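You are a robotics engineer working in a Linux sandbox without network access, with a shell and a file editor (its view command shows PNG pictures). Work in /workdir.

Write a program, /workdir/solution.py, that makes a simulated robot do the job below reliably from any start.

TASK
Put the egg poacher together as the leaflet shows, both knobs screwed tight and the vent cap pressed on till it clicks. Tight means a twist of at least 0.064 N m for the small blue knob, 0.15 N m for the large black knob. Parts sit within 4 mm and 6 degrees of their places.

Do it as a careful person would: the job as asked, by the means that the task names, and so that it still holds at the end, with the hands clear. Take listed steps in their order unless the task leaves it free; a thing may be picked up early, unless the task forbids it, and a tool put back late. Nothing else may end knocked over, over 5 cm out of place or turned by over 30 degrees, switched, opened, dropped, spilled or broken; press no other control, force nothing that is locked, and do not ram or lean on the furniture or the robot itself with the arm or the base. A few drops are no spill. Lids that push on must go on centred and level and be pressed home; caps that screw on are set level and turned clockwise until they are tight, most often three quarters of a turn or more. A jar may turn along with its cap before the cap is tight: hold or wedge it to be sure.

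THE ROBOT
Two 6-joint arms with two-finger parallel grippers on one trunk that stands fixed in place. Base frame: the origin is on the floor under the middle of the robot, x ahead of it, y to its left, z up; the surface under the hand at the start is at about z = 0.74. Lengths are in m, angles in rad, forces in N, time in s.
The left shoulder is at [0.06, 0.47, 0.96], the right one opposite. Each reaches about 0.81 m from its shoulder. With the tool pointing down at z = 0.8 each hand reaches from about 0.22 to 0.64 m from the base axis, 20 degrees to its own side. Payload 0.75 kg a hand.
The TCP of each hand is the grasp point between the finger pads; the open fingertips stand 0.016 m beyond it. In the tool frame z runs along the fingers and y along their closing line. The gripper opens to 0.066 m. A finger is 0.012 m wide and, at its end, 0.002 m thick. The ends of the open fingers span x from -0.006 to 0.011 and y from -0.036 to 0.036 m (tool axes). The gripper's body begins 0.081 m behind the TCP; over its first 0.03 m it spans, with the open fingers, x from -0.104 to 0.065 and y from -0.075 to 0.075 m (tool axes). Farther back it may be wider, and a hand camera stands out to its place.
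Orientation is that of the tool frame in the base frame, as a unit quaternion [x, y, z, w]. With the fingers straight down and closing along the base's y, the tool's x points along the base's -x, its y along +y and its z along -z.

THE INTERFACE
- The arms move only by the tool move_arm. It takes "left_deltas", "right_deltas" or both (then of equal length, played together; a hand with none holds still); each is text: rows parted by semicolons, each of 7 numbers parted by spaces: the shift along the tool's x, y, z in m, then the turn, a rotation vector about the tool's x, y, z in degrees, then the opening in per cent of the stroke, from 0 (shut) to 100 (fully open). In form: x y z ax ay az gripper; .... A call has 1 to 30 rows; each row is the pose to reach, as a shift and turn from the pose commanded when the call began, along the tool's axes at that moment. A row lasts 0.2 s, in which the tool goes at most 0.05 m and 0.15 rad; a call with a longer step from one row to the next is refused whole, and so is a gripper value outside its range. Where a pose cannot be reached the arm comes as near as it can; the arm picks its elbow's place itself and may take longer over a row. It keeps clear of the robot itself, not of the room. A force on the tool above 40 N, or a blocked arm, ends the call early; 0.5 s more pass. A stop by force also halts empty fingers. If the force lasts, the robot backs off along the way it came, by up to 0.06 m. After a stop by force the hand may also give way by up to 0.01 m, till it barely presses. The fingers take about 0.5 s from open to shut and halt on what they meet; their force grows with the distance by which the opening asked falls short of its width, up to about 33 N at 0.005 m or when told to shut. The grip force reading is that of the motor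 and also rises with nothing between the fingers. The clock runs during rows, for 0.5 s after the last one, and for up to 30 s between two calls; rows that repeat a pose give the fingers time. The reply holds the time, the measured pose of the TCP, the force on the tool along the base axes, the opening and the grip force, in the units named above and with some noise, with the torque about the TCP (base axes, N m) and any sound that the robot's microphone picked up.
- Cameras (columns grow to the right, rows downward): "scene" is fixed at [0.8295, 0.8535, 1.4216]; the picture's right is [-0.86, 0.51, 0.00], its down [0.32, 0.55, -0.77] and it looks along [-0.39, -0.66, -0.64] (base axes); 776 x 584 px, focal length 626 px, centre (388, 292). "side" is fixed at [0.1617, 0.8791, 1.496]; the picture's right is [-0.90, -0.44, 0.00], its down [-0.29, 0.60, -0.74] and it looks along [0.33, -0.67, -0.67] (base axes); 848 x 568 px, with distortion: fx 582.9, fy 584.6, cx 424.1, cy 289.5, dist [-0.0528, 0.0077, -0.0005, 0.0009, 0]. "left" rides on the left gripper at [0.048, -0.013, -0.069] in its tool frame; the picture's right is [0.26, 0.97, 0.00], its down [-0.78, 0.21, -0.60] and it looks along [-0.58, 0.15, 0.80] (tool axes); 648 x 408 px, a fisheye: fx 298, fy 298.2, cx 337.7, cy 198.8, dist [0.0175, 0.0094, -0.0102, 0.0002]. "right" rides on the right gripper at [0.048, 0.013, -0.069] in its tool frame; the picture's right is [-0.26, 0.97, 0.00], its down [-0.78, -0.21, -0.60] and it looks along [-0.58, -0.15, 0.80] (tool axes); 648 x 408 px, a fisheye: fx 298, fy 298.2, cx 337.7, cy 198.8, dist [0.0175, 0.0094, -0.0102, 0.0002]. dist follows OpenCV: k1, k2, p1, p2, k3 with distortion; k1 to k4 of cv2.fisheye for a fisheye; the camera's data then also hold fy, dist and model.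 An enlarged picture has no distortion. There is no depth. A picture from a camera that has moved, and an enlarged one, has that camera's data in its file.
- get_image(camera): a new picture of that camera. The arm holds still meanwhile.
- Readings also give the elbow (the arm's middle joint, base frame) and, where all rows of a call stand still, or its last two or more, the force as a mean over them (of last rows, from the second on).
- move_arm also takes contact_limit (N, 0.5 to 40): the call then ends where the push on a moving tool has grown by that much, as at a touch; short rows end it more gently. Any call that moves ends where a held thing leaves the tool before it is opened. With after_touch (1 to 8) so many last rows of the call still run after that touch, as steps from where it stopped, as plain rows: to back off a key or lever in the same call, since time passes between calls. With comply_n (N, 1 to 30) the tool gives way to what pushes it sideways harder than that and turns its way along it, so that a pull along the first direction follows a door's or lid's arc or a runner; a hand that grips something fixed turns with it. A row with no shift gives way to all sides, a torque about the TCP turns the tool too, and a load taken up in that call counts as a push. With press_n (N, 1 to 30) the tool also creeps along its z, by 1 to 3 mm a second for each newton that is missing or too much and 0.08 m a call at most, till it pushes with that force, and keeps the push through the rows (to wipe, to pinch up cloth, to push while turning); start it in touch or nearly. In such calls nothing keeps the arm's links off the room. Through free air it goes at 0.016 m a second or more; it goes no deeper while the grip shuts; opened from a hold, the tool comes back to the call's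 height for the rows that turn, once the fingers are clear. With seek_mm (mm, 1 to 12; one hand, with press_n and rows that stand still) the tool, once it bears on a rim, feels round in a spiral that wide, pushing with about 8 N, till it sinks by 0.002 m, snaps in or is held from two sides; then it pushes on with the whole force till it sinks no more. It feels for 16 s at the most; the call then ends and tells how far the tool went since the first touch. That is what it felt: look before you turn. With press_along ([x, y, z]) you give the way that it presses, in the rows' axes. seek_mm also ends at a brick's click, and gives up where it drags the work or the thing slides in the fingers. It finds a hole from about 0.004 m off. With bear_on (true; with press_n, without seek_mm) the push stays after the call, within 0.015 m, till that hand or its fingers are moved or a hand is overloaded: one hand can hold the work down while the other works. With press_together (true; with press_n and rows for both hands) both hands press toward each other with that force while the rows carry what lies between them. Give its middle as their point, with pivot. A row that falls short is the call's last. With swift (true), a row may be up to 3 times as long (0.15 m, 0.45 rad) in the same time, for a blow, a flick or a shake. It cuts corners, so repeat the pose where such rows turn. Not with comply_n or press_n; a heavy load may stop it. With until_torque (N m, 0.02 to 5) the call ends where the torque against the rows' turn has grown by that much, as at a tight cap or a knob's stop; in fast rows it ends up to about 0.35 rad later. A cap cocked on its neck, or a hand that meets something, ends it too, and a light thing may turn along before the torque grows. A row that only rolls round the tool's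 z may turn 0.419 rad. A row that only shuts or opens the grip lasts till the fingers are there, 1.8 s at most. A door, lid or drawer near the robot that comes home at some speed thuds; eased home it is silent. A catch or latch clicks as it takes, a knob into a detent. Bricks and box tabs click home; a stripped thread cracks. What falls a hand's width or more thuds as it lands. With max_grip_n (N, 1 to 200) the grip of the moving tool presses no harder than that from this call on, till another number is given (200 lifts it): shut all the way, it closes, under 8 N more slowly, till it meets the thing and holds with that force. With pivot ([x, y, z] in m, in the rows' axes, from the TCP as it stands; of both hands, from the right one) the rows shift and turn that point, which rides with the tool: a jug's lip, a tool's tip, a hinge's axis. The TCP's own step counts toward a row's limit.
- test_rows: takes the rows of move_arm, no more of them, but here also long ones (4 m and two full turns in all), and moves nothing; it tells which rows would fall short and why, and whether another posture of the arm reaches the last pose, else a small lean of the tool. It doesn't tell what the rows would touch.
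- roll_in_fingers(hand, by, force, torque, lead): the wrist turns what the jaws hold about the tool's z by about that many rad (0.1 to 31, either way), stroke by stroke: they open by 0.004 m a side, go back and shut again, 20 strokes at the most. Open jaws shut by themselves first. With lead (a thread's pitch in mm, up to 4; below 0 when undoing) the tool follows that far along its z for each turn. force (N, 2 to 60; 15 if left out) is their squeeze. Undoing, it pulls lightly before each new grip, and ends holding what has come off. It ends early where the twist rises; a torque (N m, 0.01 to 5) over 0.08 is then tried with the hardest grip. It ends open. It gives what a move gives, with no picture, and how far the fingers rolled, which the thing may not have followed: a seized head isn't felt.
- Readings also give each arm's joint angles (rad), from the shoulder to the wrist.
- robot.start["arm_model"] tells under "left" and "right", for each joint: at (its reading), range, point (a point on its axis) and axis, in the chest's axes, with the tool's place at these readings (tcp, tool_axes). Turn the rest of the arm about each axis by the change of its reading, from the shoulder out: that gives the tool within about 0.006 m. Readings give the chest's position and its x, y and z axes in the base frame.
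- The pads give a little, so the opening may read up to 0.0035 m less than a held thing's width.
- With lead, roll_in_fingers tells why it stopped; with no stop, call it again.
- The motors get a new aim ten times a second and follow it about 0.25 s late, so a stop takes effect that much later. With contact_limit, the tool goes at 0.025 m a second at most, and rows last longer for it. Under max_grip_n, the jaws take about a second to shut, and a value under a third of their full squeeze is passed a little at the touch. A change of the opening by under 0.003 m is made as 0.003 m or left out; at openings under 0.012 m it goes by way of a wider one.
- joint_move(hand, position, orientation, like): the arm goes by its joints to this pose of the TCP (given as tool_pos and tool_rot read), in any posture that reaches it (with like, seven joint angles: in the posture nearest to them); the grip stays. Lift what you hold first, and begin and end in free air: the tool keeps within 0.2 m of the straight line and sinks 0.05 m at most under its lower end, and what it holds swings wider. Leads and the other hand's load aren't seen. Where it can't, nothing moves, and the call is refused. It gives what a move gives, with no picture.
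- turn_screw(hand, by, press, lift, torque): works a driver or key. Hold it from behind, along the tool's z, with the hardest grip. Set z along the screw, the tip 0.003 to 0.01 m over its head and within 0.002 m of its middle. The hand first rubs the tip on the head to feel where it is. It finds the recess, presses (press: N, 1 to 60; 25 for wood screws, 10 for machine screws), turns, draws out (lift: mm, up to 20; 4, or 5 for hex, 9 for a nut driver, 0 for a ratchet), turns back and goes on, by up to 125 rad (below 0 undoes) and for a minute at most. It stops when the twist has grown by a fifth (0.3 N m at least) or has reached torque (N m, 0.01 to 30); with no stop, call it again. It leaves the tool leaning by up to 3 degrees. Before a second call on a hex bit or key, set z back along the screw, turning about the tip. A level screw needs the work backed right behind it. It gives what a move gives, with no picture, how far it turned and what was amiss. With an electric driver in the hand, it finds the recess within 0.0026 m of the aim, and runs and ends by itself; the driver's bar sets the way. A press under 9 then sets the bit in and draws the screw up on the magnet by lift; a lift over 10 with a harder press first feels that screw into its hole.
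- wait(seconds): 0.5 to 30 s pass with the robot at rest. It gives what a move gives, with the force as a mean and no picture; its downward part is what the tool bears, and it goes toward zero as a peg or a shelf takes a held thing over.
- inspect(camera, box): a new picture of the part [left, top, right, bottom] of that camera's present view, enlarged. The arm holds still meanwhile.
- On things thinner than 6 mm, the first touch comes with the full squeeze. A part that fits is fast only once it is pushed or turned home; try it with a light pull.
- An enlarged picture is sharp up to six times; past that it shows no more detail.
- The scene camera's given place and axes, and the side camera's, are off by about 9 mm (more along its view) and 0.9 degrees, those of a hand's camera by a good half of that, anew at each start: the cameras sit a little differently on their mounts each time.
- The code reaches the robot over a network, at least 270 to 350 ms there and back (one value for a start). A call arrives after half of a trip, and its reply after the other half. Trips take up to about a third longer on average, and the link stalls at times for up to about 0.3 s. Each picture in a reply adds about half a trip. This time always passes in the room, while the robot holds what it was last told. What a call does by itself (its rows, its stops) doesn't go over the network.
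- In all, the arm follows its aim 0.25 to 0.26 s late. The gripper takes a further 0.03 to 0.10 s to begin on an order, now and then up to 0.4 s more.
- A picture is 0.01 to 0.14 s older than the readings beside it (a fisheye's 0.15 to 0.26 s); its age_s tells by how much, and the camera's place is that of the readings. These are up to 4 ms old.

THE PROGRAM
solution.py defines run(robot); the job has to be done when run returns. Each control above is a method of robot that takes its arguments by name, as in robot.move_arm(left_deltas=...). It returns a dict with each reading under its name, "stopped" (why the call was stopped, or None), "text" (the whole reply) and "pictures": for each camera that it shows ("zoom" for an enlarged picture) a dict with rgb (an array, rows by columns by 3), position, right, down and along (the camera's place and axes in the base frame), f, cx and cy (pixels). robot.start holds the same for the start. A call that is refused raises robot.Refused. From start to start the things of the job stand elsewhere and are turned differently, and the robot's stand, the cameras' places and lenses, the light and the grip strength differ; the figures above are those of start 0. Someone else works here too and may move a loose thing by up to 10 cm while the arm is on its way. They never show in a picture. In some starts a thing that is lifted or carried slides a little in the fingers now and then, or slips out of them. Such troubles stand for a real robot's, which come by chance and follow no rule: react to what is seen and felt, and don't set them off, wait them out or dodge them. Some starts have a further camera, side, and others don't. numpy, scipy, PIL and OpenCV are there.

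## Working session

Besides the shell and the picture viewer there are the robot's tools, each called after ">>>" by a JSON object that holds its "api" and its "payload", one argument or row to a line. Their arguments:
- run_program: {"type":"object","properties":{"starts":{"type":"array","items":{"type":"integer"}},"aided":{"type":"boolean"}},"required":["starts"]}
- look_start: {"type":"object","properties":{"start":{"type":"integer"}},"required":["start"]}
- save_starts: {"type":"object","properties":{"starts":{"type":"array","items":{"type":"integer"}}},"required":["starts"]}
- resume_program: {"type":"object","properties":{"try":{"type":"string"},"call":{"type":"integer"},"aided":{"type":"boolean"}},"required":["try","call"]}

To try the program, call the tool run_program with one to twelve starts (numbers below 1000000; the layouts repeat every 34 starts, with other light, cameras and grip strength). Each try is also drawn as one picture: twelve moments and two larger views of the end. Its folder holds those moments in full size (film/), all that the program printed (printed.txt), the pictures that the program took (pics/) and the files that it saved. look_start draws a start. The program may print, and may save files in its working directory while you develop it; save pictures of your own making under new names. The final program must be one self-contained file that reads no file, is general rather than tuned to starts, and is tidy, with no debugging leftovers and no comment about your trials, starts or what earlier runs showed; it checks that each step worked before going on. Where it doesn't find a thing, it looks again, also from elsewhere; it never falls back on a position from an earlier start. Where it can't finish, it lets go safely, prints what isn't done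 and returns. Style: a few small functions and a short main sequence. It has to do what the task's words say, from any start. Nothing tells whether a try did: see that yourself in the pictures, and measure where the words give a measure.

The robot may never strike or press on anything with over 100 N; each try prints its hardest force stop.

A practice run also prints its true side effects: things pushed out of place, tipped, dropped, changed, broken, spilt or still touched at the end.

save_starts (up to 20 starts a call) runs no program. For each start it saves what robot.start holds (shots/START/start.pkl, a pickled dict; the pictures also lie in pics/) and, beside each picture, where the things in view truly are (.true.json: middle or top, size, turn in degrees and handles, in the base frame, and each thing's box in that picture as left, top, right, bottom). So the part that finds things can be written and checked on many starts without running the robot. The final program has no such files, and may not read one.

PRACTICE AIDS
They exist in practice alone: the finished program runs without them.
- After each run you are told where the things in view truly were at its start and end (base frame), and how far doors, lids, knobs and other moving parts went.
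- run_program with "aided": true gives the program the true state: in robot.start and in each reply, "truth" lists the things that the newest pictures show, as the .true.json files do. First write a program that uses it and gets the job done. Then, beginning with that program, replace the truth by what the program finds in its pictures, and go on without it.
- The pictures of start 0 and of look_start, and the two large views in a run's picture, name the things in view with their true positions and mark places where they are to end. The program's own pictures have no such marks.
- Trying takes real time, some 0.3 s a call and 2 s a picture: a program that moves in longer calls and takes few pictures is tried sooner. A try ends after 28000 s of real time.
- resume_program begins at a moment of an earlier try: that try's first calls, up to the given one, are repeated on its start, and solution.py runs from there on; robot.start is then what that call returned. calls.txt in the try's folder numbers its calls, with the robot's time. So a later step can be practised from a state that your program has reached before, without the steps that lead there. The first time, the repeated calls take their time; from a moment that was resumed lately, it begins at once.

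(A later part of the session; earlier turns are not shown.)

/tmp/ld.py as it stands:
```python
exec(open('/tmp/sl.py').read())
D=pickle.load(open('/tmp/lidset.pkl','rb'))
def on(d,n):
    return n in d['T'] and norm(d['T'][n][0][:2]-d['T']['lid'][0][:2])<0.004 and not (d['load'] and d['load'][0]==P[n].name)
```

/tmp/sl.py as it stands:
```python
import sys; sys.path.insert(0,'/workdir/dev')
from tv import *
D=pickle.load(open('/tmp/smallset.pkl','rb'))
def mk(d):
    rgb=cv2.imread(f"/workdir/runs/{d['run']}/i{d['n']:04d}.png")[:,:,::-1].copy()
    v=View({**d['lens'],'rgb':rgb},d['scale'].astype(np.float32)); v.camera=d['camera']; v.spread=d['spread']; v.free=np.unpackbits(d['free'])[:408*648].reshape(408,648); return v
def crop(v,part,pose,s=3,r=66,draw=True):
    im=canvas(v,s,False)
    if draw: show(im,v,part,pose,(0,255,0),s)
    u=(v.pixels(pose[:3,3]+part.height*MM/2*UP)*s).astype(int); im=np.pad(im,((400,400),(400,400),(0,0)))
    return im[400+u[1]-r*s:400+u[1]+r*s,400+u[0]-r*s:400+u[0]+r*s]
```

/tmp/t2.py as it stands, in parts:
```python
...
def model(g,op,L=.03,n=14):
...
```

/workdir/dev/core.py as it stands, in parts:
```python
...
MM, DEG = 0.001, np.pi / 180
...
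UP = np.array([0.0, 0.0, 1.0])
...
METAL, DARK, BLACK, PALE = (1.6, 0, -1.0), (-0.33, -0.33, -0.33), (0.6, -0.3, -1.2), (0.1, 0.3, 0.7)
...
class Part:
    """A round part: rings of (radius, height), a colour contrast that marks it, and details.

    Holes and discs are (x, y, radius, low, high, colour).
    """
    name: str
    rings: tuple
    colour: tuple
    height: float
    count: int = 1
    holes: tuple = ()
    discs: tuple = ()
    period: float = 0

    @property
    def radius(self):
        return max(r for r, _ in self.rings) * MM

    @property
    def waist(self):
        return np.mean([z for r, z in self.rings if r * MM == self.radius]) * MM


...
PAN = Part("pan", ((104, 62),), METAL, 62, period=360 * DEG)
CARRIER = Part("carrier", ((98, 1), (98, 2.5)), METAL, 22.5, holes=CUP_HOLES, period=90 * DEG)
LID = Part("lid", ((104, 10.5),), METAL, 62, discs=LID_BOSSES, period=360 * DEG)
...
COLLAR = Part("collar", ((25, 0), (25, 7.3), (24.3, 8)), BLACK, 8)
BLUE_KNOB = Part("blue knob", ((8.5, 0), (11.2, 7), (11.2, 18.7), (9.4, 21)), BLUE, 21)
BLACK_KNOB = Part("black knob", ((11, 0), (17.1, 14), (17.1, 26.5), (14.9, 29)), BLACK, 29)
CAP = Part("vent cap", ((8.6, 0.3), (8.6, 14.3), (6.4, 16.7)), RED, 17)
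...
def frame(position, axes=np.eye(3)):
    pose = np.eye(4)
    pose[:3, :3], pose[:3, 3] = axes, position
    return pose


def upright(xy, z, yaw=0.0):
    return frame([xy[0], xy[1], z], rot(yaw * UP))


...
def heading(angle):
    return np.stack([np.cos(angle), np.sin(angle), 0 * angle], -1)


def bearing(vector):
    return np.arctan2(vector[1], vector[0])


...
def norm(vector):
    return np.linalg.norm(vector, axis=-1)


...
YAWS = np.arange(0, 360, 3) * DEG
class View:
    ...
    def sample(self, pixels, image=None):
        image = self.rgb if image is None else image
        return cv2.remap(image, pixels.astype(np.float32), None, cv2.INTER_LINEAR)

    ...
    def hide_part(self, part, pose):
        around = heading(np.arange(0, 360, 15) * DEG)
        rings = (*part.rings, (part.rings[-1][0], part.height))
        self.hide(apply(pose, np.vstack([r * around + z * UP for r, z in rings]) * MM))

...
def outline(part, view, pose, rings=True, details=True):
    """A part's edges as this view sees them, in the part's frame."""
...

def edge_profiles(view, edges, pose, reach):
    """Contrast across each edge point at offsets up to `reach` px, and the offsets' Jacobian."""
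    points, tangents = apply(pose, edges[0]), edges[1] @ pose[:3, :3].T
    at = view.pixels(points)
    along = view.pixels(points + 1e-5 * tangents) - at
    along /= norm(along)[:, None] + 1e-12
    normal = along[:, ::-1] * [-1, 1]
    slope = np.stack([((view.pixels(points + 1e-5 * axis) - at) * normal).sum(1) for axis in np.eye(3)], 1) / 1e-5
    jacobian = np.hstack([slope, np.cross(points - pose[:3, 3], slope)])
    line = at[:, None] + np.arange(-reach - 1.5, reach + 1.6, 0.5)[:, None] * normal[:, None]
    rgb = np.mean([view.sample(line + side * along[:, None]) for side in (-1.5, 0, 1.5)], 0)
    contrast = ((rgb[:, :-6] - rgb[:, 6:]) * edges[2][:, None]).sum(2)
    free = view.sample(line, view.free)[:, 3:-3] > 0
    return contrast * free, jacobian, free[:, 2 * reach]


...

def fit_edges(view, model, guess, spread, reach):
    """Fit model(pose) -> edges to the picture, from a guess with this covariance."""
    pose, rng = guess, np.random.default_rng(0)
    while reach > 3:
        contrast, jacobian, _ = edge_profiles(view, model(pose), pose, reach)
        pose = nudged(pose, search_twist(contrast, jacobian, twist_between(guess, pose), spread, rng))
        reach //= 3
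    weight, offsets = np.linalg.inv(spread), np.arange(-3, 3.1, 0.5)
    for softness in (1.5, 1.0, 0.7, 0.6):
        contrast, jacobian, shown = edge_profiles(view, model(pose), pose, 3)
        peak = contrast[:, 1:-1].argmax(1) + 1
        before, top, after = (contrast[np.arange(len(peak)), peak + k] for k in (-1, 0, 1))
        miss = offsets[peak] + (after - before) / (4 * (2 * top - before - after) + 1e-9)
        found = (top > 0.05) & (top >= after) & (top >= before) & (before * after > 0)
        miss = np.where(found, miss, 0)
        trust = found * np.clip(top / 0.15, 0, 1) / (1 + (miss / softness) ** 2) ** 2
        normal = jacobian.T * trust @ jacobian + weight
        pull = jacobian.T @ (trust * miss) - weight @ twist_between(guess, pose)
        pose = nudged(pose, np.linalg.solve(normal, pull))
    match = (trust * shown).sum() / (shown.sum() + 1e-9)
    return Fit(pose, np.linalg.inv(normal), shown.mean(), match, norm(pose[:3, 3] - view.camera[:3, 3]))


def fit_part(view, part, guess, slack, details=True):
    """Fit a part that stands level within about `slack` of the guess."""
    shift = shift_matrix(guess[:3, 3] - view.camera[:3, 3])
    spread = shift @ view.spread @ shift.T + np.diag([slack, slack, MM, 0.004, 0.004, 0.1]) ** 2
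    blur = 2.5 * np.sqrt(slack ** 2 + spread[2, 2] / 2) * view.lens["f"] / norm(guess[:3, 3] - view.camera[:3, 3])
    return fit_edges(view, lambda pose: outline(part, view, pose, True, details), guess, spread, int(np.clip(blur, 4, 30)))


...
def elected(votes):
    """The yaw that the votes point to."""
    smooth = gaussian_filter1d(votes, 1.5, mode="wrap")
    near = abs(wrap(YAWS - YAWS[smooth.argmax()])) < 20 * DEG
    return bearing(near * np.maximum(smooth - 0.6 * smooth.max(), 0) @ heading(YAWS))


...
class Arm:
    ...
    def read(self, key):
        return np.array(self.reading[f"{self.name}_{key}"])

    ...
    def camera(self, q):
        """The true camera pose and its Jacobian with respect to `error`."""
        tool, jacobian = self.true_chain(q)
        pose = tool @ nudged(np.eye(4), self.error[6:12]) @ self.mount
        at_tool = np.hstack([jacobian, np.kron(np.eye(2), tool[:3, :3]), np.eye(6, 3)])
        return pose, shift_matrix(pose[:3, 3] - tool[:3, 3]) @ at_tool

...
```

View /tmp/m.png

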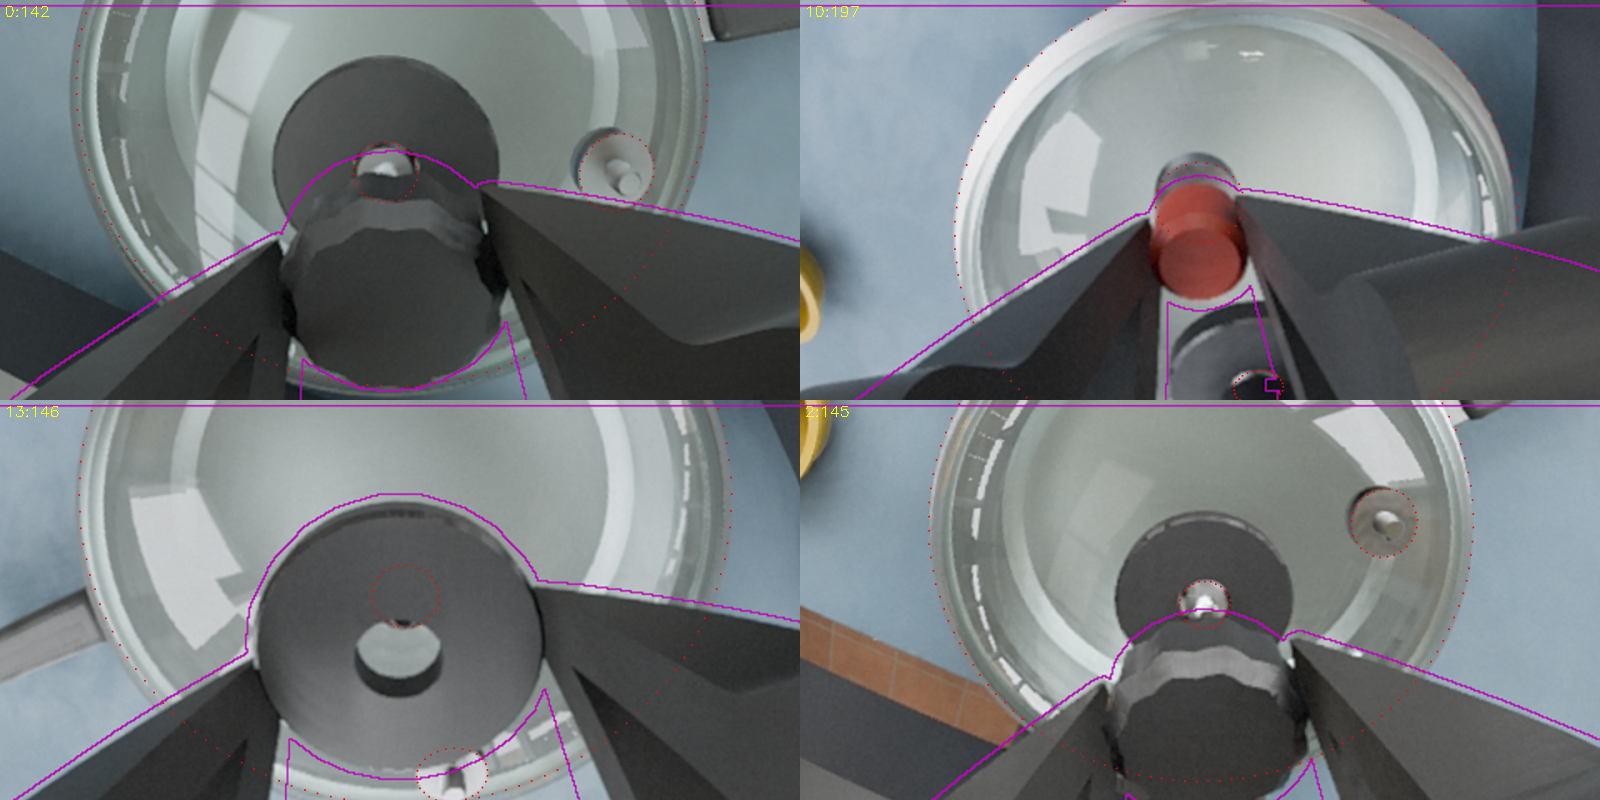

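```bash
cd /workdir; export OMP_NUM_THREADS=1; cat > /tmp/d2.py <<'E'
exec(open('/tmp/ld.py').read())
from dataclasses import replace
import core
V=[]
for d in D:
    if not on(d,'collar'): continue
    v=mk(d); c,y,_=d['T']['lid']
    if on(d,'black'): v.hide_part(BLACK_KNOB,frame(fit_part(v,BLACK_KNOB,frame(d['T']['black'][0]),4*MM).pose[:3,3]))
    f=fit_part(v,COLLAR,upright(c[:2],0.842),5*MM)
    if f.shown<0.3 or f.match<0.35: print('collar weak',d['run'],d['n'],round(f.shown,2),round(f.match,2)); continue
    ref=f.pose[:3,3]-0.046*UP; v.hide_part(COLLAR,f.pose); V.append((d,v,ref,y,f))
print(len(V),'collar match',np.percentile([f.match for *_,f in V],[5,50]))
rng=np.random.default_rng(0); offs=rng.normal(size=(len(V),2,2))*2.5*MM
for name,part in [('now',LID)]+[(f'{col} {r}',replace(LID,colour=col,rings=r)) for col in (METAL,(1.6,0,-1.6),(2,1,-3),(1,1,-1.6),(2.5,0,-2)) for r in (((104,10.5),),((104,6),(104,10.5)))]:
    core.LARGE=(PAN,CARRIER,LID,part); E=[];M=[]
    for (d,v,ref,y,f),oo in zip(V,offs):
        for o in oo:
            g=fit_part(v,part,upright(ref[:2]+o,0.796,y),3*MM)
            ray=g.pose[:3,3]-v.camera[:3,3]; E.append((g.pose[:3,3]-ref)*1000); M.append(g.match)
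    E=np.array(E); e=norm(E[:,:2]); print(f'{name:44s} xy med {np.median(e):.1f} p90 {np.percentile(e,90):.1f} max {e.max():.1f} n>3 {(e>3).sum()} dz {np.median(E[:,2]):.1f} match {np.median(M):.2f} p10 {np.percentile(M,10):.2f}')
E
python3 /tmp/d2.py
```

```text
collar weak 019_start10 192 0.17 0.61
collar weak 019_start2 233 0.15 0.26
collar weak 019_start2 238 0.29 0.48
collar weak 019_start21 190 0.21 0.65
collar weak 019_start21 247 0.21 0.41
37 collar match [0.5 0.8]
now                                          xy med 1.3 p90 4.1 max 8.1 n>3 14 dz -0.7 match 0.54 p10 0.26
(1.6, 0, -1.0) ((104, 10.5),)                xy med 1.3 p90 4.1 max 8.1 n>3 14 dz -0.7 match 0.54 p10 0.26
(1.6, 0, -1.0) ((104, 6), (104, 10.5))       xy med 1.3 p90 4.1 max 8.1 n>3 14 dz -0.7 match 0.54 p10 0.26
(1.6, 0, -1.6) ((104, 10.5),)                xy med 1.4 p90 3.5 max 4.8 n>3 16 dz 0.1 match 0.55 p10 0.35
(1.6, 0, -1.6) ((104, 6), (104, 10.5))       xy med 1.4 p90 3.5 max 4.8 n>3 16 dz 0.1 match 0.55 p10 0.35
(2, 1, -3) ((104, 10.5),)                    xy med 1.4 p90 3.5 max 4.8 n>3 16 dz 0.1 match 0.55 p10 0.35
(2, 1, -3) ((104, 6), (104, 10.5))           xy med 1.4 p90 3.5 max 4.8 n>3 16 dz 0.1 match 0.55 p10 0.35
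(1, 1, -1.6) ((104, 10.5),)                  xy med 1.3 p90 3.6 max 8.0 n>3 10 dz -0.3 match 0.53 p10 0.29
(1, 1, -1.6) ((104, 6), (104, 10.5))         xy med 1.3 p90 3.6 max 8.0 n>3 10 dz -0.3 match 0.53 p10 0.29
(2.5, 0, -2) ((104, 10.5),)                  xy med 1.3 p90 3.6 max 8.2 n>3 11 dz -0.5 match 0.55 p10 0.32
(2.5, 0, -2) ((104, 6), (104, 10.5))         xy med 1.3 p90 3.6 max 8.2 n>3 11 dz -0.3 match 0.55 p10 0.32
```

```bash
cd /workdir; export OMP_NUM_THREADS=1; python3 - <<'E'
p='/workdir/src/b_vision.py'; s=open(p).read()
s=s.replace('''def edge_profiles(view, edges, pose, reach):
    """Contrast across each edge point at offsets up to `reach` px, and the offsets' Jacobian."""''','''def edge_profiles(view, edges, pose, reach, grain=1.0):
    """Contrast across each edge point at offsets up to `reach` grains of so many px, and the offsets' Jacobian."""''')
s=s.replace('''    jacobian = np.hstack([slope, np.cross(points - pose[:3, 3], slope)])
    line = at[:, None] + np.arange(-reach - 1.5, reach + 1.6, 0.5)[:, None] * normal[:, None]
    rgb = np.mean([view.sample(line + side * along[:, None]) for side in (-1.5, 0, 1.5)], 0)''','''    jacobian = np.hstack([slope, np.cross(points - pose[:3, 3], slope)]) / grain
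    line = at[:, None] + grain * np.arange(-reach - 1.5, reach + 1.6, 0.5)[:, None] * normal[:, None]
    rgb = np.mean([view.sample(line + grain * side * along[:, None]) for side in (-1.5, 0, 1.5)], 0)''')
s=s.replace('''def fit_edges(view, model, guess, spread, reach):
    """Fit model(pose) -> edges to the picture, from a guess with this covariance."""
    pose, rng = guess, np.random.default_rng(0)
    while reach > 3:
        contrast, jacobian, _ = edge_profiles(view, model(pose), pose, reach)''','''def fit_edges(view, model, guess, spread, reach, rough=0.0):
    """Fit model(pose) -> edges, which are true within `rough`, to the picture from a guess with this covariance."""
    pose, rng = guess, np.random.default_rng(0)
    grain = max(1, rough * view.lens["f"] / norm(guess[:3, 3] - view.camera[:3, 3]))
    reach = max(4, int(reach / grain))
    while reach > 3:
        contrast, jacobian, _ = edge_profiles(view, model(pose), pose, reach, grain)''')
s=s.replace('''edge_profiles(view, model(pose), pose, 3)''','''edge_profiles(view, model(pose), pose, 3, grain)''')
s=s.replace('''    return fit_edges(view, lambda pose: outline(part, view, pose, True, details), guess, spread, int(np.clip(blur, 4, 30)))''','''    return fit_edges(view, lambda pose: outline(part, view, pose, True, details), guess, spread, min(blur, 30), part.rough * MM)''')
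s=s.replace('''    return bearing(near * np.maximum(smooth - 0.6 * smooth.max(), 0) @ heading(YAWS))''','''    floor = 0.6 * smooth.max() + 0.4 * smooth[near].min()
    return bearing(near * np.maximum(smooth - floor, 0) @ heading(YAWS))''')
open(p,'w').write(s)
p='/workdir/src/a_head.py'; s=open(p).read()
s=s.replace('''    period: float = 0
''','''    period: float = 0
    rough: float = 0
''')
s=s.replace('''    Holes and discs are (x, y, radius, low, high, colour).
''','''    Holes and discs are (x, y, radius, low, high, colour); lobes make an outline rough.
''')
open(p,'w').write(s)
E
bash dev/build.sh; cat > /tmp/s2.py <<'E'
exec(open('/tmp/sl.py').read())
from dataclasses import replace
import core
def test(name,parts):
    S=[d for d in D if d['name']==name and d['d']<0.19]; rng=np.random.default_rng(0); S=list(rng.permutation(S))[:70]; V=[mk(d) for d in S]
    for part in parts:
        R=[]
        for d,v in zip(S,V):
            v.spread=np.diag([2e-3,2e-3,4e-3,.003,.003,.003])**2
            f=fit_part(v,part,upright(d['c'][:2],d['c'][2]),4*MM); R.append((d['held'],d['c'][2]>0.77,f.match,1000*(f.pose[2,3]-d['c'][2])))
        R=np.array(R,float); o=''
        for h,u in((0,0),(0,1),(1,0),(1,1)):
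            r=R[(R[:,0]==h)&(R[:,1]==u)]
            if len(r): o+=f' | h{h}u{u} m {np.median(r[:,2]):.2f}/{r[:,2].min():.2f} dz {np.median(r[:,3]):.1f}±{r[:,3].std():.1f}'
        print(name,part.rings,part.rough,o)
test('cap',[CAP]+[replace(CAP,rings=((r,z0),(r,z1),(r-2.2,16.8))) for r,z0,z1 in ((9,0.3,14.3),(9,0,14.5),(9,0,15),(9.1,0.3,14.5),(9,1,15))])
test('blue',[BLUE_KNOB]+[replace(BLUE_KNOB,rings=((8.5,0),(r,7),(r,18.7),(r-1.8,21)),rough=g) for r,g in ((11.5,0),(11.5,.5),(11.5,.7),(11.6,.5))])
test('black',[BLACK_KNOB]+[replace(BLACK_KNOB,rings=((11,0),(r,14),(r,26.5),(r-2.2,29)),rough=g) for r,g in ((17.1,.5),(17.1,.8),(17.2,1.1))])
E
python3 /tmp/s2.py
```

```text
cap ((8.6, 0.3), (8.6, 14.3), (6.4, 16.7)) 0  | h0u0 m 0.89/0.32 dz 5.8±1.9 | h1u0 m 0.85/0.73 dz 5.1±1.4 | h1u1 m 0.64/0.53 dz 3.9±0.8
cap ((9, 0.3), (9, 14.3), (6.8, 16.8)) 0  | h0u0 m 0.87/0.41 dz 1.9±1.4 | h1u0 m 0.79/0.72 dz 2.5±0.9 | h1u1 m 0.59/0.48 dz 1.3±0.8
cap ((9, 0), (9, 14.5), (6.8, 16.8)) 0  | h0u0 m 0.90/0.44 dz 1.3±1.3 | h1u0 m 0.84/0.74 dz 1.8±0.8 | h1u1 m 0.62/0.43 dz 0.5±0.8
cap ((9, 0), (9, 15), (6.8, 16.8)) 0  | h0u0 m 0.89/0.42 dz 0.4±1.3 | h1u0 m 0.88/0.76 dz 1.0±0.6 | h1u1 m 0.67/0.39 dz -0.6±0.9
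cap ((9.1, 0.3), (9.1, 14.5), (6.8999999999999995, 16.8)) 0  | h0u0 m 0.86/0.48 dz 0.6±1.3 | h1u0 m 0.79/0.72 dz 1.5±0.7 | h1u1 m 0.58/0.51 dz 0.4±0.8
cap ((9, 1), (9, 15), (6.8, 16.8)) 0  | h0u0 m 0.87/0.43 dz 1.3±1.4 | h1u0 m 0.79/0.69 dz 1.9±0.7 | h1u1 m 0.57/0.51 dz 0.6±0.8
blue ((8.5, 0), (11.2, 7), (11.2, 18.7), (9.4, 21)) 0  | h0u0 m 0.48/0.05 dz 3.3±2.0 | h0u1 m 0.42/0.32 dz 2.1±1.2 | h1u0 m 0.43/0.19 dz 2.6±0.7 | h1u1 m 0.49/0.38 dz 1.9±0.8
blue ((8.5, 0), (11.5, 7), (11.5, 18.7), (9.7, 21)) 0  | h0u0 m 0.50/0.05 dz 1.2±1.4 | h0u1 m 0.44/0.23 dz 0.4±1.0 | h1u0 m 0.39/0.16 dz 1.3±0.7 | h1u1 m 0.38/0.29 dz 0.4±1.1
blue ((8.5, 0), (11.5, 7), (11.5, 18.7), (9.7, 21)) 0.5  | h0u0 m 0.53/0.05 dz 1.1±1.4 | h0u1 m 0.44/0.23 dz 0.4±1.1 | h1u0 m 0.48/0.16 dz 1.1±0.8 | h1u1 m 0.49/0.45 dz 0.6±0.8
blue ((8.5, 0), (11.5, 7), (11.5, 18.7), (9.7, 21)) 0.7  | h0u0 m 0.63/0.06 dz 1.0±1.4 | h0u1 m 0.50/0.33 dz 0.3±1.0 | h1u0 m 0.59/0.25 dz 1.2±0.6 | h1u1 m 0.66/0.58 dz 0.5±0.8
blue ((8.5, 0), (11.6, 7), (11.6, 18.7), (9.799999999999999, 21)) 0.5  | h0u0 m 0.54/0.05 dz 0.4±1.3 | h0u1 m 0.43/0.19 dz -0.2±1.0 | h1u0 m 0.48/0.17 dz 0.6±0.8 | h1u1 m 0.49/0.43 dz 0.1±0.8
black ((11, 0), (17.1, 14), (17.1, 26.5), (14.9, 29)) 0  | h0u0 m 0.29/0.24 dz 0.5±0.4 | h0u1 m 0.21/0.17 dz 0.4±1.8 | h1u0 m 0.32/0.29 dz -0.5±0.8 | h1u1 m 0.21/0.16 dz -0.7±0.8
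black ((11, 0), (17.1, 14), (17.1, 26.5), (14.900000000000002, 29)) 0.5  | h0u0 m 0.32/0.26 dz 0.5±0.4 | h0u1 m 0.22/0.18 dz 0.3±1.8 | h1u0 m 0.38/0.30 dz -0.6±0.7 | h1u1 m 0.26/0.23 dz -0.6±1.0
black ((11, 0), (17.1, 14), (17.1, 26.5), (14.900000000000002, 29)) 0.8  | h0u0 m 0.51/0.40 dz 0.2±0.5 | h0u1 m 0.30/0.19 dz 1.0±1.8 | h1u0 m 0.55/0.53 dz -0.8±0.7 | h1u1 m 0.35/0.32 dz -0.0±1.1
black ((11, 0), (17.2, 14), (17.2, 26.5), (15.0, 29)) 1.1  | h0u0 m 0.61/0.55 dz -0.5±0.7 | h0u1 m 0.28/0.18 dz 2.1±4.1 | h1u0 m 0.70/0.59 dz -1.5±0.5 | h1u1 m 0.37/0.23 dz -0.8±3.5
```

```bash
cd /workdir; ls; ls src dev runs; wc -l src/*
```

```text
dev
pics
runs
shots
solution.py
src
start0
dev:
__pycache__
arm0.py
build.sh
cache17.py
core.py
err1.pkl
err1.py
err2.py
fing1.py
geo1.py
geo2.py
harness.py
kin.py
lagdata.py
layouts.py
mock.py
mockall.sh
mont.py
play.py
plot.py
rec.py
smoke.py
tv.py
vis0.py
x1.py
x2.py
x3.py
x4.py
x5.py
x6.py
x7.py
x8.py

runs:
003_start8
004_start0
005_start0
006_start13
006_start2
006_start24
006_start8
007_start0
007_start1
008_start0
008_start1
009_start0
009_start1
009_start10
009_start14
009_start17
009_start21
009_start23
009_start27
009_start3
009_start30
009_start33
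009_start5
010_start0
010_start10
011_start0
012_start0
013_start0
014_start0
015_start0
016_start0
017_start0
017_start1
017_start10
017_start13
017_start16
017_start2
017_start21
017_start23
017_start27
017_start30
017_start32
017_start5
018_start0
018_start1
018_start10
018_start13
018_start16
018_start2
018_start21
018_start23
018_start27
018_start30
018_start32
018_start5
019_start0
019_start1
019_start10
019_start13
019_start16
019_start2
019_start21
019_start23
019_start32
019_start5

src:
a_head.py
b_vision.py
c_arm.py
d_bench.py
e_handling.py
f_task.py
g_run.py
  135 src/a_head.py
  304 src/b_vision.py
  310 src/c_arm.py
  242 src/d_bench.py
  216 src/e_handling.py
  331 src/f_task.py
   18 src/g_run.py
 1556 total
```

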